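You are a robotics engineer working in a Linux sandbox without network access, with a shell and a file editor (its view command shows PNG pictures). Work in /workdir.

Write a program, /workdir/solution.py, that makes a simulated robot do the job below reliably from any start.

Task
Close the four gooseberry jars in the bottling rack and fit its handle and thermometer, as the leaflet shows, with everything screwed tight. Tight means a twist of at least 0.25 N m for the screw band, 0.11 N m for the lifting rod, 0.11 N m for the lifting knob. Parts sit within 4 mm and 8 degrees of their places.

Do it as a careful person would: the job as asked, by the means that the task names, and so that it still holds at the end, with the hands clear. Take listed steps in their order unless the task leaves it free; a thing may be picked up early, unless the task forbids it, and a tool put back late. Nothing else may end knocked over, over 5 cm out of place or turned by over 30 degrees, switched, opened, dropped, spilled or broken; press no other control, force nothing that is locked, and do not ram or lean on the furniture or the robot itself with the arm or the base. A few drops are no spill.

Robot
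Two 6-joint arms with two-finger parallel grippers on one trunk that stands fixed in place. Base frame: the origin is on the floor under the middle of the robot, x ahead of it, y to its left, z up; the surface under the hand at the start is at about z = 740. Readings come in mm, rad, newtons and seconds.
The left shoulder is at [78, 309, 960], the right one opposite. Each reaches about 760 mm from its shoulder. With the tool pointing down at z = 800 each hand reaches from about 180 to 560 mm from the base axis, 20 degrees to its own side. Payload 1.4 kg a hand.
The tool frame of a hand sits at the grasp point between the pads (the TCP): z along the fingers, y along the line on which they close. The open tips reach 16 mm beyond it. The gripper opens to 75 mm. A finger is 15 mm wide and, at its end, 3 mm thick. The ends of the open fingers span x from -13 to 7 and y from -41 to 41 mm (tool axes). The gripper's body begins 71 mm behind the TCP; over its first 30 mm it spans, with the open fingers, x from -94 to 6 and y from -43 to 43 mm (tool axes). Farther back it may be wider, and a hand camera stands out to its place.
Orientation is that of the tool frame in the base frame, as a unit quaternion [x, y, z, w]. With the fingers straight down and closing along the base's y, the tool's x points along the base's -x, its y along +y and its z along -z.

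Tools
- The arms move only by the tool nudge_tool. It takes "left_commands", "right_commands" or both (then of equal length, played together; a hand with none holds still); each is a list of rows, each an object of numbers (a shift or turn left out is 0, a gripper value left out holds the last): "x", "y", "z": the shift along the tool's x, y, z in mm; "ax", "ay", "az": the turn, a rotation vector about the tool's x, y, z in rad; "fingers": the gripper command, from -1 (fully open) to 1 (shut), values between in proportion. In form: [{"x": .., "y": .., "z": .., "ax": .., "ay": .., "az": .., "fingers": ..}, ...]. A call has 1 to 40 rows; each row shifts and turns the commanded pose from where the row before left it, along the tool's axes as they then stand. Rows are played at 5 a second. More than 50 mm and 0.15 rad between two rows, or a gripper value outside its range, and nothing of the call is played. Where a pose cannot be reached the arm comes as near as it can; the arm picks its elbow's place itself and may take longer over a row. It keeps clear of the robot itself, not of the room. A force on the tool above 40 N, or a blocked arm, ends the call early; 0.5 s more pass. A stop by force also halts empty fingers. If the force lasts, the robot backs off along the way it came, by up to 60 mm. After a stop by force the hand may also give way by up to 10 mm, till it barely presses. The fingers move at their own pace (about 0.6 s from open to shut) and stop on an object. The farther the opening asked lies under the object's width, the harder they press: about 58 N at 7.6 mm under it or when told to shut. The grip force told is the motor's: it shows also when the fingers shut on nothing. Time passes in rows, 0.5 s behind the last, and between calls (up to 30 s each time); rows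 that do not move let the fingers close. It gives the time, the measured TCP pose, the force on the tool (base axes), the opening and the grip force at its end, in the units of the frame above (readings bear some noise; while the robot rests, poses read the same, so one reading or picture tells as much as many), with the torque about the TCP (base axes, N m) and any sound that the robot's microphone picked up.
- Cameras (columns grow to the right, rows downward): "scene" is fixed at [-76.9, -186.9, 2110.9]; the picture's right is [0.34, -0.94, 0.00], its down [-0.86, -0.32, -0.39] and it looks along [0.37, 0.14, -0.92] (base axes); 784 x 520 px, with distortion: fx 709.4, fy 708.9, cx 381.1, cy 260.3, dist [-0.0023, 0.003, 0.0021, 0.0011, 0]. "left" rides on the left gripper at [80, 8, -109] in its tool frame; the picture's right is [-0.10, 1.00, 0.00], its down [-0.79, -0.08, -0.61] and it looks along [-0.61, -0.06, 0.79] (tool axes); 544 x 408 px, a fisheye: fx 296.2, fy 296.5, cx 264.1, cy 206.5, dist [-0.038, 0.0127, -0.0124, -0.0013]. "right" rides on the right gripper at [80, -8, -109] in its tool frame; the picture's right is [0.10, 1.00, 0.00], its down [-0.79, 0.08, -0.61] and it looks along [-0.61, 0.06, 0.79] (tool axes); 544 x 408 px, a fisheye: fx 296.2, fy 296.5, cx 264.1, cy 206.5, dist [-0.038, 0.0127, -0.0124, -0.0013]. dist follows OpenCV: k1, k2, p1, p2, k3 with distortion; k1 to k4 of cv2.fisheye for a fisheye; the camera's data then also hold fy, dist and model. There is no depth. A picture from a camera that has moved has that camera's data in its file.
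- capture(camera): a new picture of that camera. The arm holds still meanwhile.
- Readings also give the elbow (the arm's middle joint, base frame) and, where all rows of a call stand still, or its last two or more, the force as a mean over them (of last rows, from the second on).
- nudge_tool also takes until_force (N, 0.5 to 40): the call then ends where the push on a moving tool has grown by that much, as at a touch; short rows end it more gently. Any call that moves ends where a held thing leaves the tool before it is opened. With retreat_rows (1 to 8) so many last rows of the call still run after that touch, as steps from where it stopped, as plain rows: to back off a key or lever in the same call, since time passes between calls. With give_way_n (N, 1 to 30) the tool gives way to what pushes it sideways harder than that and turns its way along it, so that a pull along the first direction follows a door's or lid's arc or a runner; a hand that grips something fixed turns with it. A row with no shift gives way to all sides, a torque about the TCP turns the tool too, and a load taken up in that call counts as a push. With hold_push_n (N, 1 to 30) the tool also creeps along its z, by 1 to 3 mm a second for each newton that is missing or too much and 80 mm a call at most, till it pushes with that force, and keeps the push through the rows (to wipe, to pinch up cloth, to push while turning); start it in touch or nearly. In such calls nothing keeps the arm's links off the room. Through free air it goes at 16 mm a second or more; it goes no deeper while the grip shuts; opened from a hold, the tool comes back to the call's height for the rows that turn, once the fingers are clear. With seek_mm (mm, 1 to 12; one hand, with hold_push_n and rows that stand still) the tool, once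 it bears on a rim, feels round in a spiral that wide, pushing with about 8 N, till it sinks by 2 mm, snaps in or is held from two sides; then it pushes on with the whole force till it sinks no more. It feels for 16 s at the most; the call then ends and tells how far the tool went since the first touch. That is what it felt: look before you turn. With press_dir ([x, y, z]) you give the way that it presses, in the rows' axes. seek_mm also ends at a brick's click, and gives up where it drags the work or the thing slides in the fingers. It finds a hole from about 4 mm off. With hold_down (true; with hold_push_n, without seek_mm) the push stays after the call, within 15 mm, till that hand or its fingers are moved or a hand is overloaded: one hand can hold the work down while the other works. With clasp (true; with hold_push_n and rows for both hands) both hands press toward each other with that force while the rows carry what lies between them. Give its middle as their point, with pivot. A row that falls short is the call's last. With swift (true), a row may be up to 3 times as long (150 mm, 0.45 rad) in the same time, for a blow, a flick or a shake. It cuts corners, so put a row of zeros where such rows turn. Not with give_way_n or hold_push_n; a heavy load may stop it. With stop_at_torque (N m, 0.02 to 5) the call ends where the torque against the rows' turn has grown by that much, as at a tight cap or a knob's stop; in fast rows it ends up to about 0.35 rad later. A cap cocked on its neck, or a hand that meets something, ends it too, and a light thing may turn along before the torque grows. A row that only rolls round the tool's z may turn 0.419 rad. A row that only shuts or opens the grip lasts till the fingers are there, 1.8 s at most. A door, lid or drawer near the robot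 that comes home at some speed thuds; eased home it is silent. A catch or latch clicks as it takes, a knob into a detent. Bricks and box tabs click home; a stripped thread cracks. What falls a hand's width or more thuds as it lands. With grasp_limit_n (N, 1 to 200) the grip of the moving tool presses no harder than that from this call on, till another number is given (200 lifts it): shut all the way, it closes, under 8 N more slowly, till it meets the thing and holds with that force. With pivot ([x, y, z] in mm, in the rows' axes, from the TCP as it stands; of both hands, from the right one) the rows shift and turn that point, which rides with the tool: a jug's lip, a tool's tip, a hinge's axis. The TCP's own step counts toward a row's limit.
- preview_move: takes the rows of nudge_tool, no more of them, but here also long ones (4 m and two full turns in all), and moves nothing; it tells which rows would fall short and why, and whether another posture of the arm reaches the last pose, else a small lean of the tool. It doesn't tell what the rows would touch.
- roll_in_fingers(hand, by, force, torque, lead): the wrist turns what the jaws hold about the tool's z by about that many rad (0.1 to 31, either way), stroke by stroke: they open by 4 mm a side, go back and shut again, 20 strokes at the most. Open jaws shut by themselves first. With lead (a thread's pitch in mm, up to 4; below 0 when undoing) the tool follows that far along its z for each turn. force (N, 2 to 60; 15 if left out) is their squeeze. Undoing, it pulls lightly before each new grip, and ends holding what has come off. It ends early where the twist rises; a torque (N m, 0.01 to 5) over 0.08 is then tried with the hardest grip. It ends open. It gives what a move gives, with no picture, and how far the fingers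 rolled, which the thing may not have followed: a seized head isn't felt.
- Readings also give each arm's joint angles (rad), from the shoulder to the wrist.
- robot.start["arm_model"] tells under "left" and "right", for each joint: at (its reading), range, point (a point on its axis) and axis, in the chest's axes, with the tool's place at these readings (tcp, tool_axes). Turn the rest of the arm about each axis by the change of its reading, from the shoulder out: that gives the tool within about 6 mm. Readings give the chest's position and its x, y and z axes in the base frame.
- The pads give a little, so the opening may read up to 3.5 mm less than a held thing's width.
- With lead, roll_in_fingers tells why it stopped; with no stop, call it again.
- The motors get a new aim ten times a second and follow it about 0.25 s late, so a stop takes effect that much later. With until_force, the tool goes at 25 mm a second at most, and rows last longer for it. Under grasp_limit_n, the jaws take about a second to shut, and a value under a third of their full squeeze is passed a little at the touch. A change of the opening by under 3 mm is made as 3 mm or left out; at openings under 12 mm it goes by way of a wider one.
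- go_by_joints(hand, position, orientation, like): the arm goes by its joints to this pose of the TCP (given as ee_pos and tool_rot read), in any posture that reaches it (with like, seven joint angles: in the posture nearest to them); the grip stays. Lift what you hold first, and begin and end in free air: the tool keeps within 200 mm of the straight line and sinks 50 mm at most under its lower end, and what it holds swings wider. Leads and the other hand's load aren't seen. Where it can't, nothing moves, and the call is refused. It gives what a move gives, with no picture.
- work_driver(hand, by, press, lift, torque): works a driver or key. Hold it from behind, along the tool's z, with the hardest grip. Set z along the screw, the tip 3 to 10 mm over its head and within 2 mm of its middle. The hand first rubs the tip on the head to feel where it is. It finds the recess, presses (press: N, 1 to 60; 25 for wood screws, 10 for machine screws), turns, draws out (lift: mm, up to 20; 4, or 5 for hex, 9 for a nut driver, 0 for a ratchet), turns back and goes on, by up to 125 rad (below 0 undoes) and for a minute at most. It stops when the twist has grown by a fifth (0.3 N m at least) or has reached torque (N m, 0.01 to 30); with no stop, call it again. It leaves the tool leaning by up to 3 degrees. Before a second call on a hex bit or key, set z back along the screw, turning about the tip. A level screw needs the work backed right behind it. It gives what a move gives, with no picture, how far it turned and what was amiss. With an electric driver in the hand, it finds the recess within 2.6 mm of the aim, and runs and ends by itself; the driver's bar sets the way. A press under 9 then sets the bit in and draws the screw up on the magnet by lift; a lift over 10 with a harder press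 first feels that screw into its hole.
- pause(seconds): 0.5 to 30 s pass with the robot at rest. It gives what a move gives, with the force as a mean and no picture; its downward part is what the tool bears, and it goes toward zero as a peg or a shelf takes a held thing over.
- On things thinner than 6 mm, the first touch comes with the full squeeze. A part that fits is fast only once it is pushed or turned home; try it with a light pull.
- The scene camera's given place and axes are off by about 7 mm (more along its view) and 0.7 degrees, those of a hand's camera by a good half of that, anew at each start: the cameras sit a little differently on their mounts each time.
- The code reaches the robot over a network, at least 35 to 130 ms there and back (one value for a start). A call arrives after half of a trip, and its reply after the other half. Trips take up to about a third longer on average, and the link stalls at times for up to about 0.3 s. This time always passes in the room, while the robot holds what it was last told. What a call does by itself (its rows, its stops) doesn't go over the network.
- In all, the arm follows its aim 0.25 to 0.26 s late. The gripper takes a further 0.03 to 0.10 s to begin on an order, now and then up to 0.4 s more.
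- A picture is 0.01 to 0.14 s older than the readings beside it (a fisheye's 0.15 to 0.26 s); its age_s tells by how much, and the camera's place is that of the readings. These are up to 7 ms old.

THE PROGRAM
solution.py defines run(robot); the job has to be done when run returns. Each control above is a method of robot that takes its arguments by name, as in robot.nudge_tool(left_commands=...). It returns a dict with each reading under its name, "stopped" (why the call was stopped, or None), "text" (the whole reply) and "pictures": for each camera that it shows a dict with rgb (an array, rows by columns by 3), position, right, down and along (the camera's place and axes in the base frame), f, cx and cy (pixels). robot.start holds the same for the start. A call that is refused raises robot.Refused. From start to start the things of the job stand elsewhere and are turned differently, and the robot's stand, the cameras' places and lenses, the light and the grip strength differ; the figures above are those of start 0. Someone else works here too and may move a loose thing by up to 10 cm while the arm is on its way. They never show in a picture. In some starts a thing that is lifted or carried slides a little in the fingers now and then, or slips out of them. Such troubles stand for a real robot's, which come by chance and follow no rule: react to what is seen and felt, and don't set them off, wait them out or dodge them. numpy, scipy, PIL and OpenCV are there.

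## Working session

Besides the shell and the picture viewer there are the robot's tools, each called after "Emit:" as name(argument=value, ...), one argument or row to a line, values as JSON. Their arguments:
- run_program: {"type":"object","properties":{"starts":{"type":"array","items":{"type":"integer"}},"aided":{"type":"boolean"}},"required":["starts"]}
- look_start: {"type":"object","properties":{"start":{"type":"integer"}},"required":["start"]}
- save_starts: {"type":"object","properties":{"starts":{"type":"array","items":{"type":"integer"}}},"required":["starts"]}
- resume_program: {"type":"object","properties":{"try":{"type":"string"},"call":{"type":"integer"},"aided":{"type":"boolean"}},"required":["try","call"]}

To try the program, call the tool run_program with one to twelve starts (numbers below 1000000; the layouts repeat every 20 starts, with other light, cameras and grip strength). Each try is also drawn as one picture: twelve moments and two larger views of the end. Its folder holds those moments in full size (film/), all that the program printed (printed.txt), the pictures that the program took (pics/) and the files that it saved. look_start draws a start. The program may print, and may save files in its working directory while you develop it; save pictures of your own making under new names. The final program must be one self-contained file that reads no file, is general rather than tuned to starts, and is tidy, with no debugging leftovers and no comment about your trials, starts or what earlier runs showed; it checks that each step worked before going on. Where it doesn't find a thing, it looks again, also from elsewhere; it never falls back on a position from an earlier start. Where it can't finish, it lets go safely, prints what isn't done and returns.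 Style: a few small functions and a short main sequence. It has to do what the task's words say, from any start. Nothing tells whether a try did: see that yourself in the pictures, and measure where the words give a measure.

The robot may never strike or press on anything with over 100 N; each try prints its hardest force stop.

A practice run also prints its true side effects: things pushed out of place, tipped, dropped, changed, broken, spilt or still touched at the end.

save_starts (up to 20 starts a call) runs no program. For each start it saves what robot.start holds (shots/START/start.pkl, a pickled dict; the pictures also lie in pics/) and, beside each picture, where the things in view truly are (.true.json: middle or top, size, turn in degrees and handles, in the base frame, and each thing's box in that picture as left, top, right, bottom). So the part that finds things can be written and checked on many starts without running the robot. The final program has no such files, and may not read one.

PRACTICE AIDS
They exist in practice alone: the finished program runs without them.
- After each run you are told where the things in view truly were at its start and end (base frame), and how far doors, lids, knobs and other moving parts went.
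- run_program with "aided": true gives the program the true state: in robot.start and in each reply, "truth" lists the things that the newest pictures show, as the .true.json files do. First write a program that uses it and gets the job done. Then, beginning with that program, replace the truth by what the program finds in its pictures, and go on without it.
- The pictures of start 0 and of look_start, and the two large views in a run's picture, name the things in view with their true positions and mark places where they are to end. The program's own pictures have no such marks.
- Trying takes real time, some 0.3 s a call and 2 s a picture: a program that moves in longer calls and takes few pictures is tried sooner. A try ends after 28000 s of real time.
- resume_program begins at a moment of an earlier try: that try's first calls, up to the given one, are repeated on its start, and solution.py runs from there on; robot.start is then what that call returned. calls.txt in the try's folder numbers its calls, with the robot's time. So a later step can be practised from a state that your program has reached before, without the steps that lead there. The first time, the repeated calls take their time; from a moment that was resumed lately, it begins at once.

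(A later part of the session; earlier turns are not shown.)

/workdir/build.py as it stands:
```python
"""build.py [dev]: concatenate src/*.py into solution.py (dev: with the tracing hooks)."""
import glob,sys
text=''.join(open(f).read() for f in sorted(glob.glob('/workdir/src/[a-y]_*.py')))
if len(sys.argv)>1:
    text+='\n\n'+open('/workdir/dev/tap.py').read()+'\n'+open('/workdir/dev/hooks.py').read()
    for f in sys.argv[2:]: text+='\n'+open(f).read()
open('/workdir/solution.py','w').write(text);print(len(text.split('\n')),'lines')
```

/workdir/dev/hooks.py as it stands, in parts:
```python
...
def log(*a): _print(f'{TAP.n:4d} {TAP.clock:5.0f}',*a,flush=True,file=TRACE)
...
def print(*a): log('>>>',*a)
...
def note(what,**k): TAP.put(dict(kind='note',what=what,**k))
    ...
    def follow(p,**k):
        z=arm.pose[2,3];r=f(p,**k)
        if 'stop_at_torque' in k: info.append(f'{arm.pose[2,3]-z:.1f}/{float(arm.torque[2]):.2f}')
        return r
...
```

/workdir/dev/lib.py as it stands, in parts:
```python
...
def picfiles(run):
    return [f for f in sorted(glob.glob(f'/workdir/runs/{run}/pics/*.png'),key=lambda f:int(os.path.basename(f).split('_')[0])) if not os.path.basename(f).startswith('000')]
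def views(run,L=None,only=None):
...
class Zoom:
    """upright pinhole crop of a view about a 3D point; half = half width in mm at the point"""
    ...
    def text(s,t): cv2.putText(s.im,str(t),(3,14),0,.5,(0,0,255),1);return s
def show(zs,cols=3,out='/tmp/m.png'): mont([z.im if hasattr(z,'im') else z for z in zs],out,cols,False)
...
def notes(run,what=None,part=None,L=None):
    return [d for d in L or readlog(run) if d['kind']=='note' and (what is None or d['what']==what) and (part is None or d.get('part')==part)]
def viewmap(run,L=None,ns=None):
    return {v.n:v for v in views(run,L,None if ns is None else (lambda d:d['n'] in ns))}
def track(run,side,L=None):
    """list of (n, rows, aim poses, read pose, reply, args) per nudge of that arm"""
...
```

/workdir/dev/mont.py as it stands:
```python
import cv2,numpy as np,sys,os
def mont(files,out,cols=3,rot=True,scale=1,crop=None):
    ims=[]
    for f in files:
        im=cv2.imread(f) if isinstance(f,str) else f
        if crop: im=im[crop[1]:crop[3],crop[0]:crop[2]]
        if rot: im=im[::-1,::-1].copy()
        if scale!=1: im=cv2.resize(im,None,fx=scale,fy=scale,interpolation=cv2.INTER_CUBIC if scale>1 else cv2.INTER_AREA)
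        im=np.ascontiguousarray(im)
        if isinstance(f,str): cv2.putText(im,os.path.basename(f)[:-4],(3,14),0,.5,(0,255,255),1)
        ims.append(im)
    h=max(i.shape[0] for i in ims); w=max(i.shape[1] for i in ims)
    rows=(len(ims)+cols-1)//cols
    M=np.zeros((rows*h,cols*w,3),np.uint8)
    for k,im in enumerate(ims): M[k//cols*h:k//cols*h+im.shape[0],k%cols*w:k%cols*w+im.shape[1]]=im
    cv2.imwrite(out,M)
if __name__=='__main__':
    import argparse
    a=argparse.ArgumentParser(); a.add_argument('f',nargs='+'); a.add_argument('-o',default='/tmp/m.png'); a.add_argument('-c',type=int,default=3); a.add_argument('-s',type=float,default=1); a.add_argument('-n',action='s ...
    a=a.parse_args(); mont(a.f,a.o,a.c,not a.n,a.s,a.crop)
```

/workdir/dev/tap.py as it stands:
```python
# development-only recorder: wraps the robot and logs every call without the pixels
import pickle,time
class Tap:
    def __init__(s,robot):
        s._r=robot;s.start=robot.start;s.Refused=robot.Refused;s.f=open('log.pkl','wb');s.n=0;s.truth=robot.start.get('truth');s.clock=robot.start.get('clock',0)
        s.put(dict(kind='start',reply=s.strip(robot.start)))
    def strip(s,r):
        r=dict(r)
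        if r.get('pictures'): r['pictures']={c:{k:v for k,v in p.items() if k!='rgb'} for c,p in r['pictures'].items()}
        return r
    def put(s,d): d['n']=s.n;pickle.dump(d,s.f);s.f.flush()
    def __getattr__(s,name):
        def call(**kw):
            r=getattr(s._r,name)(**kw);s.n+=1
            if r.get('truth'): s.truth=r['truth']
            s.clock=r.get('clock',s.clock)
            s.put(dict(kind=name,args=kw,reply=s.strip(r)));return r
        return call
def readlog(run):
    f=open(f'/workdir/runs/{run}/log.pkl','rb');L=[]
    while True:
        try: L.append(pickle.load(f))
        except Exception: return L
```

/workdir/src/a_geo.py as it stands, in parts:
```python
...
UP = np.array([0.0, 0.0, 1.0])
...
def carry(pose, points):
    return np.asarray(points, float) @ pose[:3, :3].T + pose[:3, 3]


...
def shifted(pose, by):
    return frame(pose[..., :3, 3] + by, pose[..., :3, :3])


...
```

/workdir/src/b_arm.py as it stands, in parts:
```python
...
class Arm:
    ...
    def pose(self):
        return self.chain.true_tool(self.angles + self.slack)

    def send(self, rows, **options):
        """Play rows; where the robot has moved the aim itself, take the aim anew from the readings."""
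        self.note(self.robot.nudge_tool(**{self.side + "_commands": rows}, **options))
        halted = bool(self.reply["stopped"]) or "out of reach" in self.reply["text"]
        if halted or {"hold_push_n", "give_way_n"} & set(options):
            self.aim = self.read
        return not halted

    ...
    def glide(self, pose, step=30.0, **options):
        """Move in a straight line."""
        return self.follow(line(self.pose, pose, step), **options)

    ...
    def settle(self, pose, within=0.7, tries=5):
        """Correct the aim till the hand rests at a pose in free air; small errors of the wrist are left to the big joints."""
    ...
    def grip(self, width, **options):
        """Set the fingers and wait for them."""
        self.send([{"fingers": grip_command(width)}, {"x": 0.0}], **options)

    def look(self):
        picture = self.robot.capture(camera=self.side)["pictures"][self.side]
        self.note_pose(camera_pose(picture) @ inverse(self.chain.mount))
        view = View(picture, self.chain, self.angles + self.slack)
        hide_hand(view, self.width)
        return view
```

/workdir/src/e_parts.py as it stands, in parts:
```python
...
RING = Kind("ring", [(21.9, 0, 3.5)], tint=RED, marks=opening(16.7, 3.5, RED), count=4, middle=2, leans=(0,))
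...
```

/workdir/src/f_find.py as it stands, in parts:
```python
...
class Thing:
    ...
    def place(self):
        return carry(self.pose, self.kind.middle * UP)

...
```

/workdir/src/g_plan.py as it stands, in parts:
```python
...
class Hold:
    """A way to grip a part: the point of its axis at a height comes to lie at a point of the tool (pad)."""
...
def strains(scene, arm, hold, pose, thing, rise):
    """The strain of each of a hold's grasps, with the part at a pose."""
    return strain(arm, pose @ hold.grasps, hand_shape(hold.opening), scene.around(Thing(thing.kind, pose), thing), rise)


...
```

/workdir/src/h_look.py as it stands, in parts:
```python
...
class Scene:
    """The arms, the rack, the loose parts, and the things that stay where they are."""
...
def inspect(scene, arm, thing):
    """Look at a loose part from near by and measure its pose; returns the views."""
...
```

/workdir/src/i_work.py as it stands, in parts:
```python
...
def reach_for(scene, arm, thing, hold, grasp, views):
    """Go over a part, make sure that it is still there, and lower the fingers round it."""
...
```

```bash
cd /workdir/dev; cat > /tmp/a.py <<'E'
from lib import *
run='038_start8';L=readlog(run)
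N=[d for d in notes(run,'load',L=L)]
want=[611,613,859,861,1216,1218]
V=viewmap(run,L,set(want))
ims=[cv2.resize(np.ascontiguousarray(V[n].raw[100:408,100:440,::-1]),None,fx=1.5,fy=1.5,interpolation=cv2.INTER_CUBIC) for n in want]
show(ims,3)
E
python /tmp/a.py 2>&1 | tail -3 || true; PYTHONPATH=$PYTHONPATH:/workdir/dev python /tmp/a.py
```

```text
  File "/tmp/a.py", line 1, in <module>
    from lib import *
ModuleNotFoundError: No module named 'lib'
```

View /tmp/m.png

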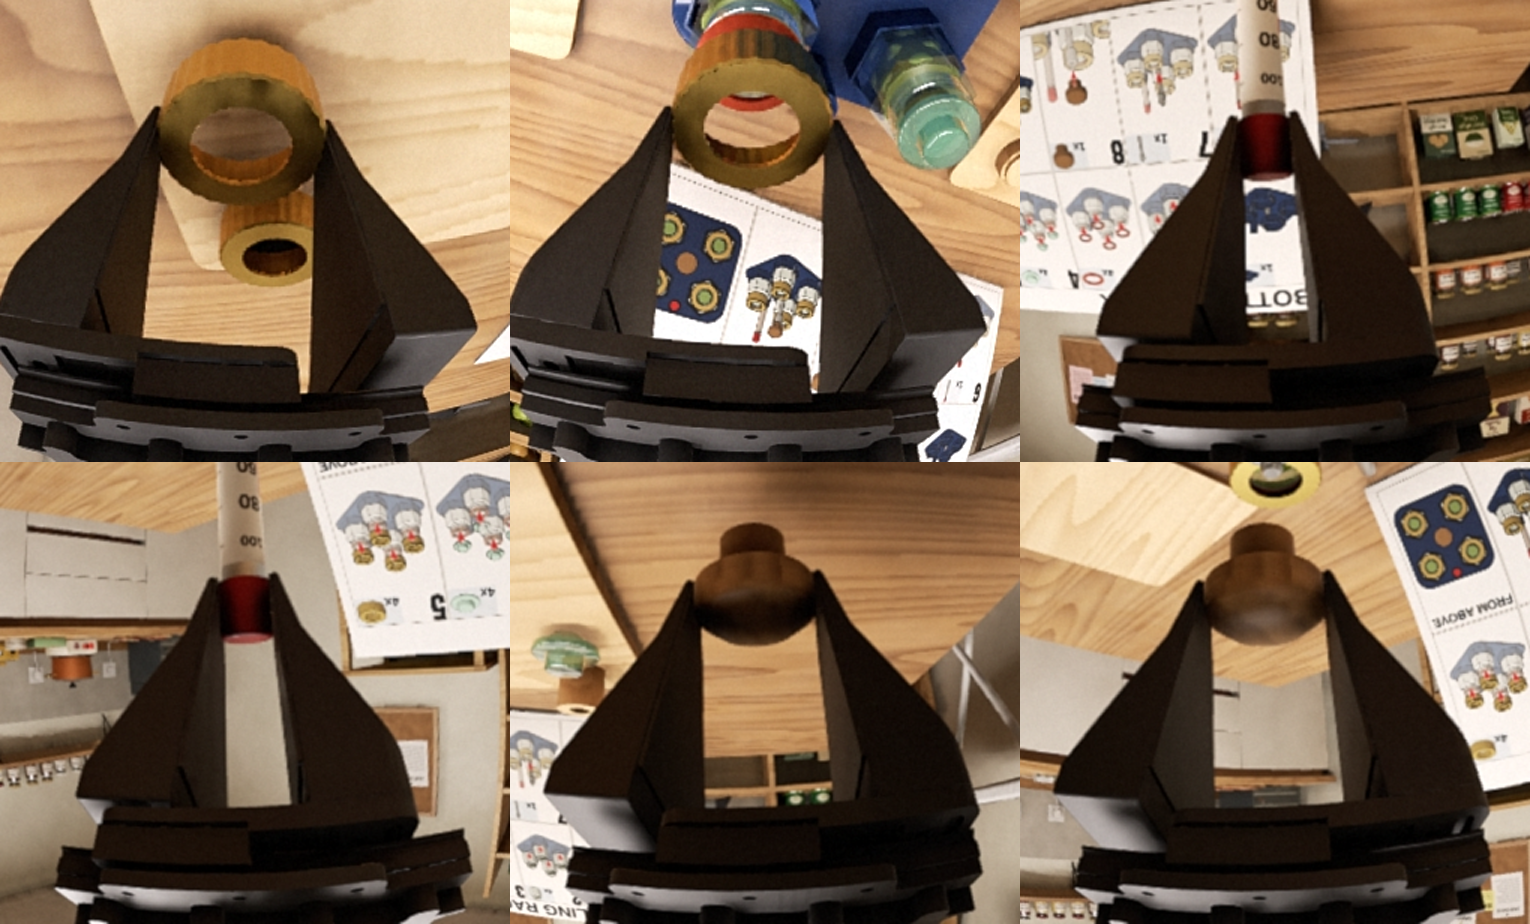

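```bash
cd /workdir/dev; cat > /workdir/dev/py <<'E'
#!/bin/bash
cd /workdir/dev; PYTHONPATH=$PYTHONPATH:/workdir/dev exec python "$@"
E
chmod +x /workdir/dev/py; grep -n "ring\|  at " ../runs/038_start1/trace.txt | sed -n 5,40p | cut -c1-200; cat > /tmp/a.py <<'E'
from lib import *
for run in('038_start8','038_start1'):
  L=readlog(run)
  for side in('left','right'):
    T=track(run,side,L)
    for i,(n,aims,rd,r,a) in enumerate(T):
        if a.get('grasp_limit_n')==9:
            print(run,side)
            for n,aims,rd,r,a in T[i-1:i+3]:
                print('  ',n,len(aims)-1,'t',r['clock'],rd[:3,3],'w',r[side+'_gripper_width'],'g',r[side+'_grasp_force'],'F',r[side+'_contact_force'],r['stopped'],[l for l in r['text'].split('\n') if 'sound' in l])
E
/workdir/dev/py /tmp/a.py
```

```text
98: 331   500   at r pitch 15 [ 0.1 -0.3 -0.1][ 0.1 -0.2  0.2] F [ 0.  -0.2  1.3]
113: 365   547   at r pitch 0 [ 1.5 -0.7 -0.3][-0.1 -0.1 -0.1] F [ 3.5  1.  -1.1]
124: 393   582   at r pitch 25 [2.8 0.  2.6][ 0.1 -0.4  0. ] F [ 2.  -0.1 -1.9]
132: 408   601 == ring cpu 51
133: 413   615 inspect ring l [285.6 130.9 764.9] lean 1.3 yaw 0 moved [ 1.  -0.4  2.3] score 0.45 truth[285.0, 135.0, 764.0]762.0 y-90.0 t0
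142: 422   625   at l pitch 25 [-0.7 -0.1 27.4][ 0.8  1.3 -1.6] F [ 1.4 -0.7 -0.6]
143: 432   645 >>> Trying again: the ring is not where it was.
144: 437   660 inspect ring l [360.5 129.6 762.7] lean 1.0 yaw -0 moved [ 0.2 -2.1  2. ] score 0.45 truth[360.0, 135.0, 764.0]762.0 y-90.0 t0
146: 443   668   at l pitch 10 [-0.6  1.4 -0.1][-0.1 -0.3 -0. ] F [-0.2 -0.3  0.8]
147: 452   681 >>> Trying again: the ring is not where it was.
148: 456   687 inspect ring l [435.7 130.4 761.3] lean 1.0 yaw -0 moved [-0.  -1.   1.2] score 0.44 truth[435.0, 135.0, 764.0]762.0 y-90.0 t0
150: 462   694   at l pitch 20 [-0.5 -0.2 -0.5][ 0.1  0.1 -0. ] F [ 0.4  0.7 -0.6]
152: 471   707 >>> Trying again: the ring is not where it was.
153: 475   713 inspect ring l [509.9 129.9 762.2] lean 1.1 yaw 0 moved [ 1.6 -0.8 -1.2] score 0.46 truth[510.0, 135.0, 764.0]762.0 y-90.0 t0
155: 484   724   at l pitch 5 [-1.   0.5 -0.8][-0.1  0.1  0. ] F [-2.7 -0.1 -0.2]
156: 493   737 >>> Trying again: the ring is not where it was.
157: 493   737 FAILED a ring could not be fitted
158: 493   737 == ring cpu 62
159: 530   784 >>> Trying again: the ring is not where it was.
160: 567   830 >>> Trying again: the ring is not where it was.
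161: 605   878 >>> Trying again: the ring is not where it was.
162: 643   926 >>> Trying again: the ring is not where it was.
163: 680   972 >>> Trying again: the ring is not where it was.
164: 718  1021 >>> Trying again: the ring is not where it was.
165: 756  1069 >>> Trying again: the ring is not where it was.
166: 794  1117 >>> Trying again: the ring is not where it was.
167: 794  1117 FAILED a ring could not be fitted
168: 794  1117 == ring cpu 81
169: 832  1166 >>> Trying again: the ring is not where it was.
170: 870  1214 >>> Trying again: the ring is not where it was.
171: 908  1262 >>> Trying again: the ring is not where it was.
172: 946  1310 >>> Trying again: the ring is not where it was.
173: 984  1358 >>> Trying again: the ring is not where it was.
174:1022  1406 >>> Trying again: the ring is not where it was.
175:1059  1452 >>> Trying again: the ring is not where it was.
176:1097  1500 >>> Trying again: the ring is not where it was.
038_start8 left
   229 2 t 390.9 [354.3  85.5 771.9] w 55.9 g 0.1 F [0.3, 1.1, 0.8] None []
   230 2 t 393.3 [354.6  85.2 771.2] w 43.7 g 12.3 F [-1.8, -0.7, 0.8] None []
   231 5 t 394.9 [391.7 122.4 773.6] w 42.5 g 0.0 F [-0.2, -0.9, 1.4] None []
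   232 3 t 396.1 [391.4 122.7 771.9] w 56.6 g 0.1 F [-0.2, 0.0, 0.2] None []
038_start8 left
   248 2 t 416.5 [429.2  84.3 773. ] w 57.0 g 0.1 F [-0.5, -0.2, -0.2] None []
   249 2 t 418.5 [428.2  84.6 771.3] w 43.7 g 9.0 F [-0.1, -0.1, 1.0] None []
   250 5 t 420.0 [394.9 121.  776.6] w 42.2 g 0.0 F [-0.3, 0.3, 1.1] None []
   251 3 t 421.2 [394.8 121.  776.6] w 56.2 g 0.2 F [-0.5, 0.7, 1.3] None []
038_start8 left
   271 2 t 461.5 [506.   89.  773.5] w 57.0 g 0.0 F [-1.1, -0.6, 0.0] None []
   272 2 t 463.5 [506.9  88.  774. ] w 43.3 g 12.1 F [0.9, -1.9, 0.2] None []
   273 5 t 465.1 [470.2 124.  776.8] w 42.9 g 0.1 F [0.5, 0.1, -0.1] None []
   274 3 t 466.3 [470.8 124.  776.1] w 56.2 g 0.1 F [0.1, -0.3, 0.2] None []
038_start8 right
   185 2 t 325.0 [284.9  83.5 772.6] w 55.9 g 0.1 F [-0.5, -0.9, -0.7] None []
   186 2 t 327.4 [285.1  84.  772.4] w 43.7 g 11.9 F [1.0, 0.7, -0.1] None []
   187 5 t 329.0 [324.7  42.  776.6] w 41.8 g 0.1 F [-1.7, -1.2, 1.5] None []
   188 3 t 330.2 [324.1  42.2 774.9] w 55.9 g 0.1 F [-0.1, -0.9, 0.7] None []
038_start1 left
   422 2 t 625.2 [280.2 138.5 794.4] w 56.0 g 0.1 F [1.4, -0.7, -0.6] None []
   423 2 t 627.0 [280.3 138.3 794.3] w 41.0 g 0.1 F [0.1, 0.2, -0.5] None []
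   424 5 t 628.6 [315.8 176.4 798.6] w 43.9 g 0.1 F [0.5, -0.2, 0.7] None []
   425 3 t 629.9 [313.9 178.2 798.1] w 56.0 g 0.2 F [-0.5, -0.1, -0.9] None []
038_start1 left
   443 3 t 668.1 [355.6 138.5 768.2] w 56.0 g 0.0 F [-0.2, -0.3, 0.8] None []
   444 2 t 669.9 [354.6 137.9 766.7] w 43.4 g 11.0 F [0.9, -0.3, 0.5] None []
   445 5 t 671.5 [392.6 174.6 770.4] w 42.5 g 0.0 F [0.4, 0.0, 0.4] None []
   446 3 t 672.7 [392.2 174.7 769.9] w 56.5 g 0.1 F [-0.2, -0.4, 1.3] None []
038_start1 left
   462 2 t 693.9 [430.5 136.8 765.4] w 57.1 g 0.1 F [0.4, 0.7, -0.6] None []
   463 2 t 695.9 [429.9 137.  764.5] w 43.9 g 9.4 F [-0.2, -0.4, 0.3] None []
   464 5 t 697.6 [399.3 170.1 788. ] w 41.9 g 0.1 F [-0.2, -0.3, 0.1] stopped in row 3 (left hand): the held thing left the tool; the commanded pose is now the measured one []
   465 3 t 698.8 [399.6 170.  785.5] w 56.0 g 0.0 F [-0.6, 0.6, -0.1] None []
038_start1 left
   484 2 t 724.2 [508.2 140.  770.7] w 57.1 g 0.0 F [-2.7, -0.1, -0.2] None []
   485 2 t 726.5 [508.9 140.  772.1] w 42.7 g 10.7 F [0.9, 0.2, 1.0] None []
   486 5 t 728.1 [493.3 195.2 775. ] w 43.6 g 0.1 F [0.6, -0.7, -0.8] None []
   487 3 t 729.4 [493.9 196.  774.6] w 55.6 g 0.0 F [-1.6, 0.6, -0.5] None []
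```

```bash
cd /workdir; ls runs | head -60 | tr '\n' ' '; sed -n 1,115p dev/exp.py | cut -c1-220 | grep -n -i "ring" | head -20
```

```text
002_start1 003_start0 004_start0 005_start0 005_start18 006_start18 007_start18 008_start18 009_start18 010_start18 011_start18 012_start18 013_start18 014_start18 015_start18 016_start18 017_start18 018_start18 019_start18 020_start18 021_start18 022_start18 023_start18 024_start18 025_start18 026_start18 027_start18 028_start18 029_start18 030_start18 031_start18 032_start18 033_start0 033_start1 033_start2 033_start3 033_start4 033_start5 033_start6 033_start7 033_start8 033_start9 034_start10 034_start11 034_start12 034_start13 034_start14 034_start15 034_start16 034_start17 034_start18 034_start19 035_start1 035_start4 035_start9 036_start25 036_start4 037_start25 037_start4 038_start1 57:        yaw=max(range(-180,180,10),key=lambda y:min(.3,a.chain.readings_for(np.array([goal(y),up(goal(y),max(clear+15,z-goal(y)[2,3]))]))[1].min())-abs(wrapped(y-bearing(a,goal(y)[:3,3])))/1000);print('yaw',yaw)
84:    P=a.pose;c=carry(P@held,hz*UP);y0=wrapped(heading(P)+180);b=bearing(a,c)
98:    y0=wrapped(heading(P)+180);b=bearing(a,c)
```

```bash
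cd /workdir; cat > /tmp/a.py <<'E'
from lib import *
for k in range(8,33):
  run=f'{k:03d}_start18'
  try: L=readlog(run)
  except Exception as e: continue
  out=[];on=0
  for d in L:
    if d['kind']=='nudge_tool':
        a=d['args'];side='left' if 'left_commands' in a else 'right';r=d['reply'];rows=a[side+'_commands']
        f=[x['fingers'] for x in rows if 'fingers' in x]
        if a.get('grasp_limit_n',99)<=12: on=7
        if on:
            on-=1;out.append(f"  {d['n']} t{r['clock']} rows{len(rows)} cmd{[round((1-x)*37.5,1) for x in f]} lim{a.get('grasp_limit_n')} z{r[side+'_ee_pos'][2]} w{r[side+'_gripper_width']} g{r[side+'_grasp_force']} {'STOP' if r['stopped'] else ''}")
  if out: print(run);print('\n'.join(out[:16]))
E
dev/py /tmp/a.py | head -130
```

```text
008_start18
  57 t224.9 rows2 cmd[0.0] lim3 z779.9 w43.9 g6.2 
  59 t226.6 rows7 cmd[] limNone z806.0 w30.6 g0.0 STOP
  61 t227.7 rows2 cmd[0.0] lim6 z806.0 w12.6 g0.0 
  63 t228.9 rows2 cmd[0.0] lim12 z805.6 w0.0 g44.0 
  65 t230.1 rows2 cmd[0.0] lim25 z805.8 w0.0 g43.7 
  67 t231.2 rows2 cmd[0.0] lim3 z805.8 w0.0 g43.7 
009_start18
  18 t224.8 rows2 cmd[0.0] lim4 z777.4 w43.9 g5.1 
  20 t226.5 rows7 cmd[] limNone z801.7 w29.6 g0.1 STOP
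  22 t227.7 rows2 cmd[0.0] lim8 z802.2 w12.9 g0.2 
  24 t228.8 rows2 cmd[0.0] lim15 z802.0 w0.0 g32.1 
  26 t230.0 rows2 cmd[0.0] lim4 z801.9 w0.0 g33.0 
  28 t231.7 rows5 cmd[] limNone z943.6 w0.0 g33.1 
  29 t233.4 rows5 cmd[] limNone z1003.8 w0.0 g32.7 
  30 t234.4 rows2 cmd[] limNone z1003.4 w0.0 g33.2 
  32 t238.9 rows22 cmd[] limNone z1035.9 w66.0 g0.0 
  34 t240.1 rows9 cmd[] limNone z1034.8 w65.6 g0.0 
  36 t244.4 rows18 cmd[] limNone z970.5 w66.0 g0.0 
010_start18
  16 t225.4 rows2 cmd[0.0] lim9 z777.6 w43.5 g8.8 
  18 t226.7 rows3 cmd[] limNone z777.6 w43.5 g9.2 
  19 t228.0 rows3 cmd[] limNone z777.9 w43.5 g9.3 
  20 t229.2 rows3 cmd[] limNone z779.0 w43.5 g9.3 
  22 t231.5 rows3 cmd[] limNone z784.4 w29.2 g8.8 STOP
  23 t232.7 rows2 cmd[54.0] lim30 z784.7 w54.1 g0.1 
  24 t233.5 rows1 cmd[] limNone z790.9 w54.1 g0.1 
013_start18
  13 t221.9 rows2 cmd[41.0] lim3 z771.6 w43.9 g5.2 
  15 t223.2 rows1 cmd[] limNone z795.1 w39.1 g0.5 STOP
  17 t224.8 rows1 cmd[] limNone z795.8 w39.1 g0.0 
  23 t233.5 rows2 cmd[38.0] limNone z796.8 w38.1 g0.1 
  25 t234.6 rows2 cmd[35.0] limNone z797.0 w35.0 g0.0 
  27 t235.9 rows2 cmd[32.0] limNone z796.5 w32.0 g0.0 
  29 t237.1 rows2 cmd[29.0] limNone z796.6 w28.2 g0.0 
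014_start18
  17 t225.8 rows2 cmd[34.0] lim3 z770.0 w43.9 g5.8 
  18 t227.1 rows1 cmd[] limNone z792.5 w33.0 g0.1 STOP
  26 t235.2 rows2 cmd[54.0] lim30 z792.4 w54.1 g0.1 
  27 t236.2 rows2 cmd[] limNone z791.2 w54.1 g0.0 
  28 t237.3 rows2 cmd[] limNone z790.7 w54.1 g0.1 
  29 t238.3 rows2 cmd[] limNone z788.9 w54.1 g0.0 
  30 t239.3 rows2 cmd[] limNone z788.6 w54.1 g0.0 
  39 t249.9 rows2 cmd[26.0] lim3 z771.0 w43.9 g5.0 
  40 t252.3 rows1 cmd[] limNone z794.5 w25.8 g0.0 STOP
  48 t260.4 rows2 cmd[54.0] lim30 z794.5 w53.7 g0.0 
  49 t261.5 rows2 cmd[] limNone z790.4 w53.7 g0.0 
  50 t262.5 rows2 cmd[] limNone z788.3 w53.7 g0.1 
  51 t263.5 rows2 cmd[] limNone z789.8 w53.7 g0.0 
  52 t264.6 rows2 cmd[] limNone z789.8 w53.7 g0.1 
  60 t273.6 rows2 cmd[0.0] lim1 z771.9 w43.9 g5.5 
  61 t274.8 rows1 cmd[] limNone z793.6 w34.0 g0.1 STOP
016_start18
  15 t224.6 rows2 cmd[39.5] lim9 z771.8 w43.9 g11.3 
  16 t226.3 rows5 cmd[42.8] limNone z775.9 w42.8 g0.1 
  18 t227.6 rows2 cmd[56.0] lim200 z775.9 w55.8 g0.0 
  19 t228.8 rows3 cmd[] limNone z810.2 w55.8 g0.0 
  21 t230.3 rows2 cmd[22.0] limNone z811.1 w21.8 g0.1 
  22 t231.9 rows5 cmd[] limNone z934.6 w21.8 g0.2 
  23 t233.2 rows3 cmd[] limNone z934.7 w21.8 g0.1 
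  40 t251.4 rows2 cmd[0.0] lim10 z767.5 w5.4 g13.1 
  42 t253.6 rows7 cmd[] limNone z808.7 w5.4 g12.5 
```

```bash
cd /workdir; cat > /tmp/a.py <<'E'
from lib import *
ims=[]
for run,ns in(('010_start18',(17,21)),('013_start18',(14,16,18,19,20,21,22)),('014_start18',(19,20,21,41,42,62)),('016_start18',(17,))):
  L=readlog(run);files=picfiles(run);caps=[d for d in L if d['kind']=='capture'];files=files[len(files)-len(caps):]
  for d,f in zip(caps,files):
    if d['n'] in ns:
        im=cv2.imread(f)[120:320,140:400];im=cv2.resize(im,None,fx=1.4,fy=1.4,interpolation=cv2.INTER_CUBIC)
        tr=[(t['centre'],t['tilt']) for t in d['reply'].get('truth') or [] if 'ring' in t['name']]
        print(run,d['n'],d['reply'].get('clock'),tr)
        cv2.putText(im,f"{run[:3]} {d['n']}",(3,14),0,.5,(0,0,255),1);ims.append(im)
  for d in L:
    if d['kind']=='nudge_tool' and d['reply']['stopped'] and run=='010_start18': print(d['n'],d['reply']['stopped'])
show(ims,4)
E
dev/py /tmp/a.py | cut -c1-220
```

```text
010_start18 17 None [([335.0, 135.0, 764.0], 0), ([410.0, 135.0, 764.0], 1), ([485.0, 135.0, 764.0], 0), ([560.0, 135.0, 764.0], 0)]
010_start18 21 None [([335.0, 135.0, 764.0], 0), ([410.0, 136.0, 765.0], 1), ([485.0, 135.0, 764.0], 0), ([560.0, 135.0, 764.0], 0)]
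22 stopped in row 3 (left hand): the held thing left the tool; the commanded pose is now the measured one
013_start18 14 None []
013_start18 16 None []
013_start18 18 None []
013_start18 20 None []
013_start18 22 None []
014_start18 19 None []
014_start18 21 None []
014_start18 41 None []
014_start18 62 None []
016_start18 17 None [([335.0, 135.0, 764.0], 0), ([375.0, 172.0, 752.0], 0), ([485.0, 135.0, 764.0], 0), ([560.0, 135.0, 764.0], 0)]
```

View /tmp/m.png

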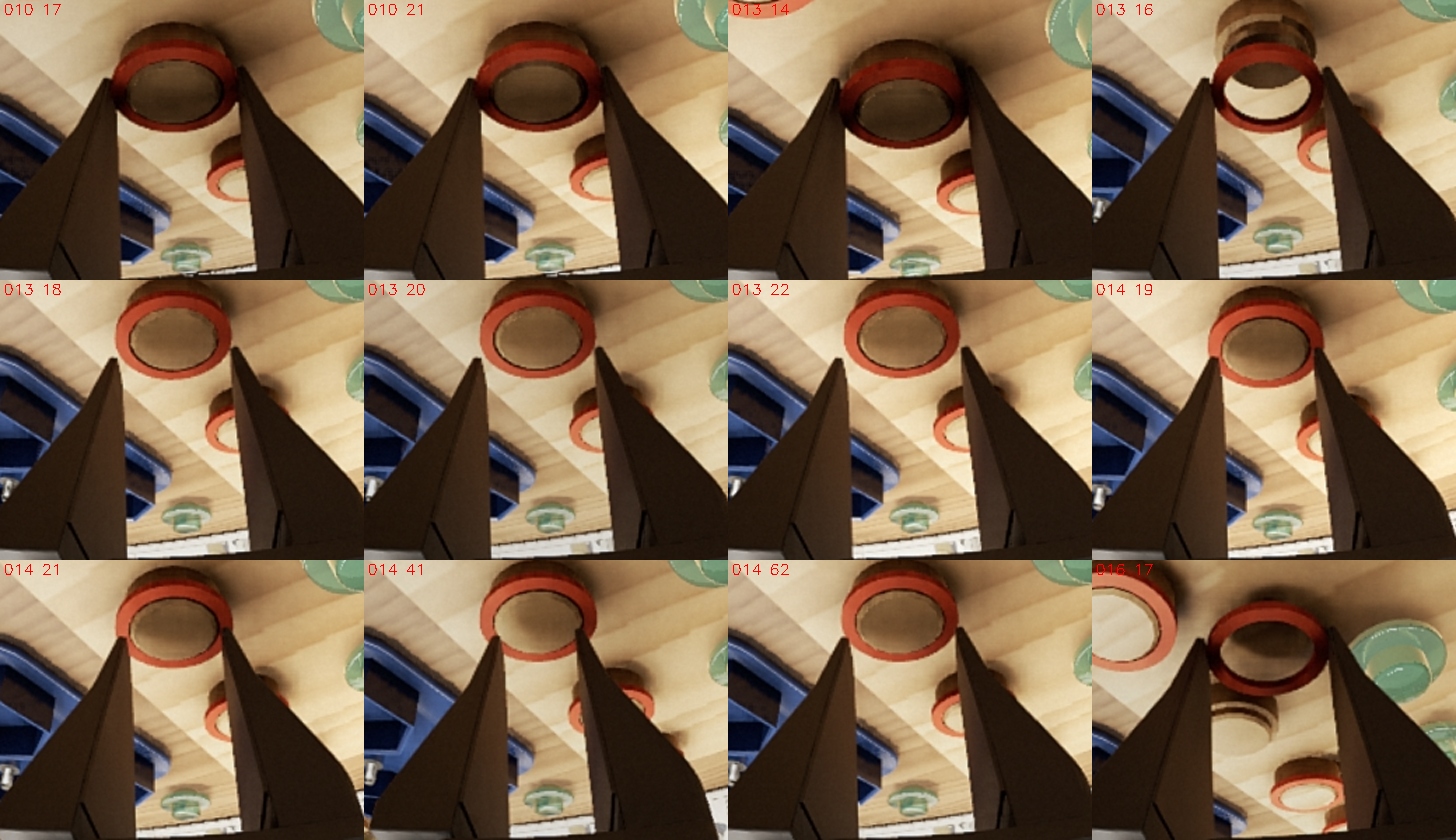

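```bash
cd /workdir; cat >> dev/hooks.py <<'E'
def restore(robot,run,n):
    """scene as it was at the state note of an earlier try"""
    global TAP
    L=readlog(run);d=[d for d in L if d['kind']=='note' and d['what']=='state' and d['n']==n][0]
    class R:
        start=L[0]['reply'];Refused=robot.Refused
        def __getattr__(s,k): return getattr(robot,k)
    TAP=Tap(R());s=Scene(TAP);K={k.name:k for k in globals().values() if isinstance(k,Kind)}
    s.rack=d['rack'];s.loose=[Thing(K[k],p) for k,p in d['loose']];s.fixed=[Thing(K[k],p) for k,p in d['fixed']]
    r=TAP.pause(seconds=.5)
    for a in s.arms:
        e=d['arms'][a.side];a.note(r);a.chain.errors=e['errors'];a.chain.seat=e['seat'];a.sag,a.way,a.slack,a.aim=e['sag'],e['way'],e['slack'],e['aim']
    return s
E
cat > /tmp/cfg.py <<'E'
def run(robot):
    s=restore(robot,'038_start8',66)
    rings=sorted([t for t in s.loose if t.kind is RING],key=lambda t:t.place[0])
    ring=rings[2];arm=s.arms[0]
    V=inspect(s,arm,ring)
    H=Hold(2,43.9,9,56,pad=(-3,0,5))
    c=strains(s,arm,H,ring.pose,ring,25);grasp=H.grasps.reshape(-1,4,4)[c.argmin()]
    home=ring.pose.copy()
    def z():
        arm.look();return [(t['centre'][2],t['tilt']) for t in TAP.truth if 'ring' in t['name'] and np.hypot(*(np.array(t['centre'][:2])-home[:2,3]))<30]
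    for first,second,lim in [(38,42,9),(37,41,9),(36,40,9),(35,39,9),(33,37,9),(41,None,9),(40,None,200),(37,41,200),(31,35,200),(29,33,30)]:
        reach_for(s,arm,ring,H,grasp,V)
        arm.grip(first,grasp_limit_n=lim);w=arm.width;g=arm.squeeze;t0=TAP.clock;z0=arm.pose[2,3]
        arm.follow([shifted(arm.pose,20*UP)],width=second);t1=TAP.clock
        out=f'{first} {second} lim {lim}: w {w} g {g} -> w {arm.width} g {arm.squeeze} stop {bool(arm.reply["stopped"])} dt {t1-t0:.1f} up {arm.pose[2,3]-z0:.1f}'
        zs=[z() for _ in range(7)];arm.send([{'x':0.}])
        log(out,zs,f'T {TAP.clock-t1:.1f} w {arm.width}')
        arm.grip(56,grasp_limit_n=200)
        if abs(z()[0][0]-764)>1: break
E
python build.py dev /tmp/cfg.py; sed -n 60,70p runs/038_start8/calls.txt | cut -c1-150
```

```text
1796 lines
60 121.2 s capture
61 128.2 s nudge_tool
62 128.2 s capture
63 135.6 s nudge_tool
64 135.7 s capture
65 138.6 s nudge_tool
66 138.7 s capture
67 170.7 s nudge_tool
68 170.8 s capture
69 174.2 s nudge_tool
70 174.3 s capture
```

Emit:
resume_program(
  try="038_start8",
  call=66,
  aided=true,
)

```text
start 8: the program ran to its end; ended at 294 s after 195 calls; force stops 0; side effects: none; picture: runs/039_start8/film.png
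truly, at the start (base frame, mm): bottling rack middle [432.0, -98.0, 765.0], turned -89.0 degrees; gooseberry jar middle [384.0, -282.0, 786.0], turned -96.0 degrees; rubber ring middle [285.0, 85.0, 764.0], turned -90.0 degrees; glass lid middle [453.0, 244.0, 761.0], turned 148.0 degrees; gooseberry jar middle [468.0, -476.0, 776.0], turned 79.0 degrees; rubber ring middle [360.0, 85.0, 764.0], turned -90.0 degrees; glass lid middle [360.0, 160.0, 761.0], turned -90.0 degrees; gooseberry jar middle [274.0, -167.0, 776.0], turned 7.0 degrees; rubber ring middle [435.0, 85.0, 764.0], turned -90.0 degrees; glass lid middle [435.0, 160.0, 761.0], turned -90.0 degrees; gooseberry jar middle [586.0, -275.0, 781.0], turned -118.0 degrees; rubber ring middle [510.0, 85.0, 764.0], turned -90.0 degrees; glass lid middle [441.0, 316.0, 751.0], turned 85.0 degrees; bottling thermometer middle [510.0, 235.0, 821.0], turned -90.0 degrees; screw band middle [294.0, -461.0, 750.0], turned 43.0 degrees; screw band middle [360.0, -381.0, 760.0], turned -90.0 degrees
truly, at the end (base frame, mm): bottling rack middle [432.0, -98.0, 765.0], turned -89.0 degrees; gooseberry jar middle [384.0, -282.0, 786.0], turned -96.0 degrees; rubber ring middle [282.0, 85.0, 764.0], turned -91.0 degrees; glass lid middle [453.0, 241.0, 761.0], turned 147.0 degrees; gooseberry jar middle [468.0, -476.0, 776.0], turned 79.0 degrees; rubber ring middle [357.0, 84.0, 764.0], turned -91.0 degrees; glass lid middle [358.0, 159.0, 761.0], turned -91.0 degrees; gooseberry jar middle [274.0, -167.0, 776.0], turned 7.0 degrees; rubber ring middle [425.0, 77.0, 764.0], turned -125.0 degrees; glass lid middle [433.0, 157.0, 761.0], turned -91.0 degrees; gooseberry jar middle [586.0, -275.0, 781.0], turned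 -118.0 degrees; rubber ring middle [507.0, 82.0, 764.0], turned -91.0 degrees; glass lid middle [441.0, 316.0, 751.0], turned 85.0 degrees; bottling thermometer middle [509.0, 231.0, 821.0], turned -91.0 degrees; screw band middle [294.0, -461.0, 750.0], turned 43.0 degrees; screw band middle [360.0, -381.0, 760.0], turned -90.0 degrees
```

```bash
cd /workdir; cut -c1-330 runs/039_start8/trace.txt
```

```text
   6   153 inspect ring l [434.   84.8 762.5] lean 0.2 yaw 0 moved [ 0.  -0.6  0. ] score 0.46 truth[435.0, 85.0, 764.0]762.0 y-90.0 t0
   8   156   refine [ 0.1  0.1 -0. ][-0.3 -0.1  0. ] score 0.39 share 0.89 truth[435.0, 85.0, 764.0]762.0 y-90.0 t0
  15   163   at l pitch 0 [-0.9  1.1 -1. ][-0.   0.1  0.4] F [-1.4  1.5  1. ]
  17   167    ! left stopped in row 1 (left hand): the held thing left the tool; the commanded pose is now the measured one [] [] [430.3  87.6 787. ]
  25   168 38 42 lim 9: w 44.0 g 6.1 -> w 41.1 g 0.2 stop True dt 1.4 up 17.9 [[(764.0, 0)], [(764.0, 0)], [(764.0, 0)], [(764.0, 0)], [(764.0, 0)], [(764.0, 0)], [(764.0, 0)]] T 1.4 w 41.1
  29   171   refine [-0.  -0.1  0.1][0.1 0.1 0. ] score 0.42 share 0.70 truth[435.0, 85.0, 764.0]762.0 y-91.0 t0
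  36   178   at l pitch 0 [-0.3  0.7 -1.6][0.2 0.  0. ] F [-1.2 -0.5 -1.4]
  38   182    ! left stopped in row 1 (left hand): the held thing left the tool; the commanded pose is now the measured one [] [] [431.6  87.1 790. ]
  46   183 37 41 lim 9: w 44.0 g 12.1 -> w 41.8 g 0.0 stop True dt 1.5 up 20.6 [[(764.0, 0)], [(764.0, 0)], [(764.0, 0)], [(764.0, 0)], [(764.0, 0)], [(764.0, 0)], [(764.0, 0)]] T 1.4 w 41.8
  50   185   refine [-0.   0.  -0.1][-0.3 -0.1 -0. ] score 0.42 share 0.87 truth[435.0, 85.0, 764.0]762.0 y-93.0 t0
  54   190   at l pitch 0 [0.1 0.3 0.5][0.1 0.  0.1] F [-0.7  0.4 -0.2]
  56   193    ! left stopped in row 1 (left hand): the held thing left the tool; the commanded pose is now the measured one [] [] [431.1  86.2 784.3]
  64   194 36 40 lim 9: w 43.7 g 12.1 -> w 38.9 g 0.0 stop True dt 1.1 up 17.6 [[(763.0, 33)], [(763.0, 33)], [(763.0, 32)], [(763.0, 32)], [(763.0, 32)], [(763.0, 32)], [(763.0, 32)]] T 1.4 w 38.9
  68   197   refine [-0.  -0.1  0.1][0.3 0.1 0. ] score 0.15 share 0.63 truth[430.0, 75.0, 763.0]749.0 y-107.0 t32
  72   201   at l pitch 0 [-0.4  0.3  0.4][-0.1  0.1 -0.2] F [-0.1 -0.7  0.2]
  82   210 35 39 lim 9: w 42.9 g 10.8 -> w 38.1 g 0.0 stop False dt 1.3 up 14.6 [[(764.0, 35)], [(764.0, 35)], [(764.0, 35)], [(764.0, 35)], [(764.0, 35)], [(764.0, 35)], [(764.0, 35)]] T 1.4 w 38.1
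  86   212   refine [-0.  0.  0.][ 0.1 -0.   0. ] score 0.17 share 0.63 truth[430.0, 77.0, 764.0]747.0 y-105.0 t35
  92   218   at l pitch 0 [-0.5  0.4 -1.2][0.1 0.1 0. ] F [ 1.  -1.2 -0.3]
 102   227 33 37 lim 9: w 42.9 g 8.7 -> w 38.5 g 0.1 stop False dt 1.3 up 20.0 [[(764.0, 37)], [(764.0, 37)], [(764.0, 37)], [(764.0, 37)], [(764.0, 37)], [(764.0, 37)], [(764.0, 37)]] T 1.4 w 38.5
 106   229   refine [-0.  0. -0.][-0.1 -0.1  0. ] score 0.16 share 0.64 truth[430.0, 77.0, 764.0]747.0 y-104.0 t37
 111   234   at l pitch 0 [-1.2 -0.4 -0.3][ 0.1  0.  -0.2] F [-0.4 -0.2  0.3]
 121   238 41 None lim 9: w 43.3 g 9.0 -> w 41.8 g 0.0 stop False dt 0.8 up 13.3 [[(765.0, 40)], [(765.0, 40)], [(765.0, 40)], [(765.0, 40)], [(765.0, 40)], [(765.0, 40)], [(765.0, 40)]] T 1.3 w 41.8
 125   241   refine [ 0. -0. -0.][0.1 0.  0. ] score 0.17 share 0.65 truth[430.0, 78.0, 765.0]746.0 y-103.0 t40
 129   245   at l pitch 0 [-0.5  0.1 -0.2][0.  0.1 0. ] F [-1.7  0.8  0.4]
 139   248 40 None lim 200: w 41.4 g 11.0 -> w 41.4 g 9.3 stop False dt 0.7 up 2.1 [[(765.0, 40)], [(765.0, 40)], [(765.0, 40)], [(765.0, 40)], [(765.0, 40)], [(765.0, 40)], [(765.0, 40)]] T 1.4 w 40.3
 143   251   refine [ 0. -0. -0.][ 0. -0.  0.] score 0.19 share 0.65 truth[430.0, 78.0, 765.0]746.0 y-103.0 t40
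 147   255   at l pitch 0 [ 1.1 -0.1 -0.2][ 0.1 -0.  -0.2] F [0.3 0.5 0.6]
 157   263 37 41 lim 200: w 41.4 g 28.1 -> w 41.4 g 0.1 stop False dt 1.3 up 17.8 [[(765.0, 40)], [(765.0, 40)], [(765.0, 40)], [(765.0, 40)], [(765.0, 40)], [(765.0, 40)], [(765.0, 40)]] T 1.4 w 41.4
 161   266   refine [0. 0. 0.][0. 0. 0.] score 0.17 share 0.65 truth[430.0, 78.0, 765.0]746.0 y-103.0 t40
 165   270   at l pitch 0 [ 0.1  0.1 -0.3][ 0.1  0.1 -0.2] F [ 0.6 -0.2  1. ]
 175   278 31 35 lim 200: w 39.6 g 47.5 -> w 38.5 g 33.4 stop False dt 1.3 up 3.5 [[(767.0, 41)], [(767.0, 41)], [(767.0, 41)], [(767.0, 41)], [(767.0, 41)], [(767.0, 41)], [(767.0, 41)]] T 1.4 w 38.5
 179   281   refine [-0. -0.  0.][-0. -0.  0.] score 0.17 share 0.64 truth[427.0, 76.0, 764.0]746.0 y-107.0 t35
 183   285   at l pitch 0 [ 0.7 -0.1  1.2][ 0.  -0.3 -0.1] F [-1.1  1.1  0.8]
 193   293 29 33 lim 30: w 41.4 g 27.9 -> w 38.5 g 28.4 stop False dt 1.3 up 5.6 [[(766.0, 34)], [(766.0, 34)], [(766.0, 34)], [(766.0, 34)], [(766.0, 34)], [(766.0, 34)], [(766.0, 34)]] T 1.4 w 38.5
```

```bash
cd /workdir; cat > /tmp/ringexp.py <<'E'
def run(robot):
    s=restore(robot,'038_start8',66)
    rings=sorted([t for t in s.loose if t.kind is RING],key=lambda t:-t.place[0])
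    arm=s.arms[0];todo=list(PARAMS)
    for ring in rings:
      if not todo: break
      V=inspect(s,arm,ring);home=ring.pose.copy()
      def z():
        arm.look();return [(t['centre'][2],t['tilt']) for t in TAP.truth if 'ring' in t['name'] and np.hypot(*(np.array(t['centre'][:2])-home[:2,3]))<40][:1]
      while todo:
        first,second,lim,depth,up=todo.pop(0)
        H=Hold(2,43.9,9,56,pad=(-1,0,depth))
        c=strains(s,arm,H,ring.pose,ring,25);grasp=H.grasps.reshape(-1,4,4)[c.argmin()]
        reach_for(s,arm,ring,H,grasp,V);arm.settle(ring.pose@grasp,.8,3)
        arm.grip(first,grasp_limit_n=lim);w=arm.width;g=arm.squeeze;z();t0=TAP.clock;p0=arm.pose[:3,3]
        arm.follow([shifted(arm.pose,up*UP)],width=second);t1=TAP.clock
        out=f'{first} {second} lim {lim} depth {depth}: w {w} g {g} -> w {arm.width} g {arm.squeeze} stop {bool(arm.reply["stopped"])} dt {t1-t0:.1f} up {arm.pose[:3,3]-p0}'
        zs=sum([z() for _ in range(6)],[]);arm.send([{'x':0.}]);zs+=z()
        log(out,zs,f'T {TAP.clock-t1:.1f} w {arm.width} g {arm.squeeze}')
        arm.grip(56,grasp_limit_n=200);arm.glide(shifted(arm.pose,15*UP))
        if z()!=[(764,0)]: break
E
cat > /tmp/cfg.py <<'E'
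PARAMS=[(0,None,200,11,30),(0,None,25,11,30),(0,None,12,11,30),(41.5,None,200,11,12),(40,None,200,11,12),(37,None,200,11,12),(33,None,200,11,20),(25,None,200,11,20)]
E
python build.py dev /tmp/ringexp.py /tmp/cfg.py
```

```text
1800 lines
```

Emit:
resume_program(
  try="038_start8",
  call=66,
  aided=true,
)

```text
start 8: the program ran to its end; ended at 270 s after 183 calls; force stops 0; side effects: none; picture: runs/040_start8/film.png
truly, at the start (base frame, mm): bottling rack middle [432.0, -98.0, 765.0], turned -89.0 degrees; gooseberry jar middle [384.0, -282.0, 786.0], turned -96.0 degrees; rubber ring middle [285.0, 85.0, 764.0], turned -90.0 degrees; glass lid middle [453.0, 244.0, 761.0], turned 148.0 degrees; gooseberry jar middle [468.0, -476.0, 776.0], turned 79.0 degrees; rubber ring middle [360.0, 85.0, 764.0], turned -90.0 degrees; glass lid middle [360.0, 160.0, 761.0], turned -90.0 degrees; gooseberry jar middle [274.0, -167.0, 776.0], turned 7.0 degrees; rubber ring middle [435.0, 85.0, 764.0], turned -90.0 degrees; glass lid middle [435.0, 160.0, 761.0], turned -90.0 degrees; gooseberry jar middle [586.0, -275.0, 781.0], turned -118.0 degrees; rubber ring middle [510.0, 85.0, 764.0], turned -90.0 degrees; glass lid middle [441.0, 316.0, 751.0], turned 85.0 degrees; bottling thermometer middle [510.0, 235.0, 821.0], turned -90.0 degrees; screw band middle [294.0, -461.0, 750.0], turned 43.0 degrees; screw band middle [360.0, -381.0, 760.0], turned -90.0 degrees
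truly, at the end (base frame, mm): bottling rack middle [432.0, -98.0, 765.0], turned -89.0 degrees; gooseberry jar middle [384.0, -282.0, 786.0], turned -96.0 degrees; rubber ring middle [284.0, 85.0, 764.0], turned -90.0 degrees; glass lid middle [453.0, 242.0, 761.0], turned 147.0 degrees; gooseberry jar middle [468.0, -476.0, 776.0], turned 79.0 degrees; rubber ring middle [359.0, 85.0, 764.0], turned -91.0 degrees; glass lid middle [359.0, 159.0, 761.0], turned -90.0 degrees; gooseberry jar middle [274.0, -167.0, 776.0], turned 7.0 degrees; rubber ring middle [433.0, 83.0, 764.0], turned -93.0 degrees; glass lid middle [434.0, 159.0, 761.0], turned -91.0 degrees; gooseberry jar middle [586.0, -275.0, 781.0], turned -118.0 degrees; rubber ring middle [510.0, 87.0, 765.0], turned -91.0 degrees; glass lid middle [441.0, 316.0, 751.0], turned 85.0 degrees; bottling thermometer middle [510.0, 232.0, 821.0], turned -91.0 degrees; screw band middle [294.0, -461.0, 750.0], turned 43.0 degrees; screw band middle [360.0, -381.0, 760.0], turned -90.0 degrees
```

```bash
cd /workdir; grep -v "refine\|  !" runs/040_start8/trace.txt | cut -c1-300
```

```text
   6   154 inspect ring l [508.3  85.9 762.6] lean 2.0 yaw 0 moved [-0.1  0.4  0.2] score 0.46 truth[510.0, 85.0, 764.0]762.0 y-90.0 t0
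  12   161   at l pitch 10 [-0.5 -0.2  0.4][ 0.1 -0.  -0.1] F [-0.4 -0.6  0.7]
  23   166 0 None lim 200 depth 11: w 43.3 g 58.0 -> w 0.0 g 39.6 stop True dt 1.6 up [-2.5  1.2 25.5] [(764.0, 0), (764.0, 0), (764.0, 0), (764.0, 0), (764.0, 0), (764.0, 0), (764.0, 0)] T 1.3 w 0.0 g 40.7
  32   173   at l pitch 10 [-0.6  0.1 -0.8][ 0.2 -0.1  0.1] F [ 2.  -0.6 -0.4]
  44   179 0 None lim 25 depth 11: w 43.3 g 22.6 -> w 9.2 g 0.1 stop True dt 2.1 up [ 2.2 -0.9 32.7] [(764.0, 0), (764.0, 0), (764.0, 0), (764.0, 0), (764.0, 0), (764.0, 0), (764.0, 0)] T 1.3 w 0.0 g 44.3
  54   188   at l pitch 10 [ 0.2  0.3 -1.2][-0.   0.1  0.3] F [-2.9  1.  -0.3]
  66   194 0 None lim 12 depth 11: w 43.7 g 12.4 -> w 23.3 g 0.1 stop True dt 1.9 up [-0.5  1.4 26.4] [(764.0, 0), (764.0, 0), (764.0, 0), (764.0, 0), (764.0, 0), (764.0, 0), (764.0, 0)] T 1.3 w 0.0 g 1.7
  75   202   at l pitch 10 [ 0.7 -1.   0.4][-0.1 -0.4 -0.1] F [ 2.5 -1.2  0.9]
  87   207 41.5 None lim 200 depth 11: w 43.7 g 13.4 -> w 40.7 g 0.8 stop True dt 1.0 up [ 0.3 -0.7  8.5] [(766.0, 6), (765.0, 5), (765.0, 4), (764.0, 0), (764.0, 0), (764.0, 0), (764.0, 0)] T 1.3 w 40.3 g 0.0
  97   216   at l pitch 10 [ 0.2  0.1 -1. ][ 0.  -0.1 -0.2] F [-0.4  1.2 -0.5]
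 111   222 40 None lim 200 depth 11: w 43.3 g 28.5 -> w 41.8 g 21.3 stop False dt 0.8 up [-0.6  0.3  3.6] [(767.0, 2), (767.0, 2), (767.0, 2), (767.0, 2), (767.0, 2), (767.0, 2), (767.0, 2)] T 1.3 w 42.5 g 24.6
 120   229   at l pitch 10 [-1.   0.6 -0.3][-0.1  0.1  0. ] F [-0.9  0.2  0.3]
 132   235 37 None lim 200 depth 11: w 42.9 g 57.5 -> w 37.0 g 0.4 stop True dt 1.4 up [-1.4  0.5  8.7] [(765.0, 19), (765.0, 19), (765.0, 19), (765.0, 19), (765.0, 19), (765.0, 19), (765.0, 19)] T 1.3 w 37.0 g 0.1
 139   242 inspect ring l [432.4  83.1 762.8] lean 0.1 yaw 0 moved [-1.6 -2.3  0.3] score 0.43 truth[433.0, 84.0, 764.0]762.0 y-91.0 t0
 145   250   at l pitch 0 [0.5 0.2 0.4][ 0.2 -0.1  0.3] F [-0.2 -0.5  0.7]
 156   253 33 None lim 200 depth 11: w 43.3 g 58.1 -> w 32.9 g 0.1 stop True dt 1.0 up [ 0.6 -0.9 16.9] [(766.0, 7), (766.0, 7), (766.0, 7), (766.0, 6), (766.0, 6), (766.0, 6), (764.0, 0)] T 1.3 w 32.9 g 0.0
 166   262   at l pitch 0 [ 1.  -0.5  0.6][-0.1 -0.2 -0.3] F [ 0.3 -0.4  1.4]
 180   268 25 None lim 200 depth 11: w 43.3 g 58.5 -> w 25.5 g 2.0 stop True dt 0.9 up [-0.2  1.  16.8] [(780.0, 11), (780.0, 11), (780.0, 11), (780.0, 11), (780.0, 11), (780.0, 11), (780.0, 11)] T 1.3 w 25.2 g 1.8
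```

```bash
cd /workdir; cat > /tmp/a.py <<'E'
from lib import *
ims=[]
run='040_start8';L=readlog(run)
V=views(run,L)
def near(n): return min(V,key=lambda v:abs(v.n-n)+(0.5 if v.n<n else 0))
for n in (14,16,78,80,84,102,104,125,147,149,171,173):
    v=near(n);z=Zoom(v,carry(v.tool,[0,0,12]),36,380,.7,up=-v.tool[:3,2]);z.text(f'{v.n} w{v.width}');ims.append(z)
show(ims,4)
E
dev/py /tmp/a.py | cut -c1-220
```

```text
(no output)
```

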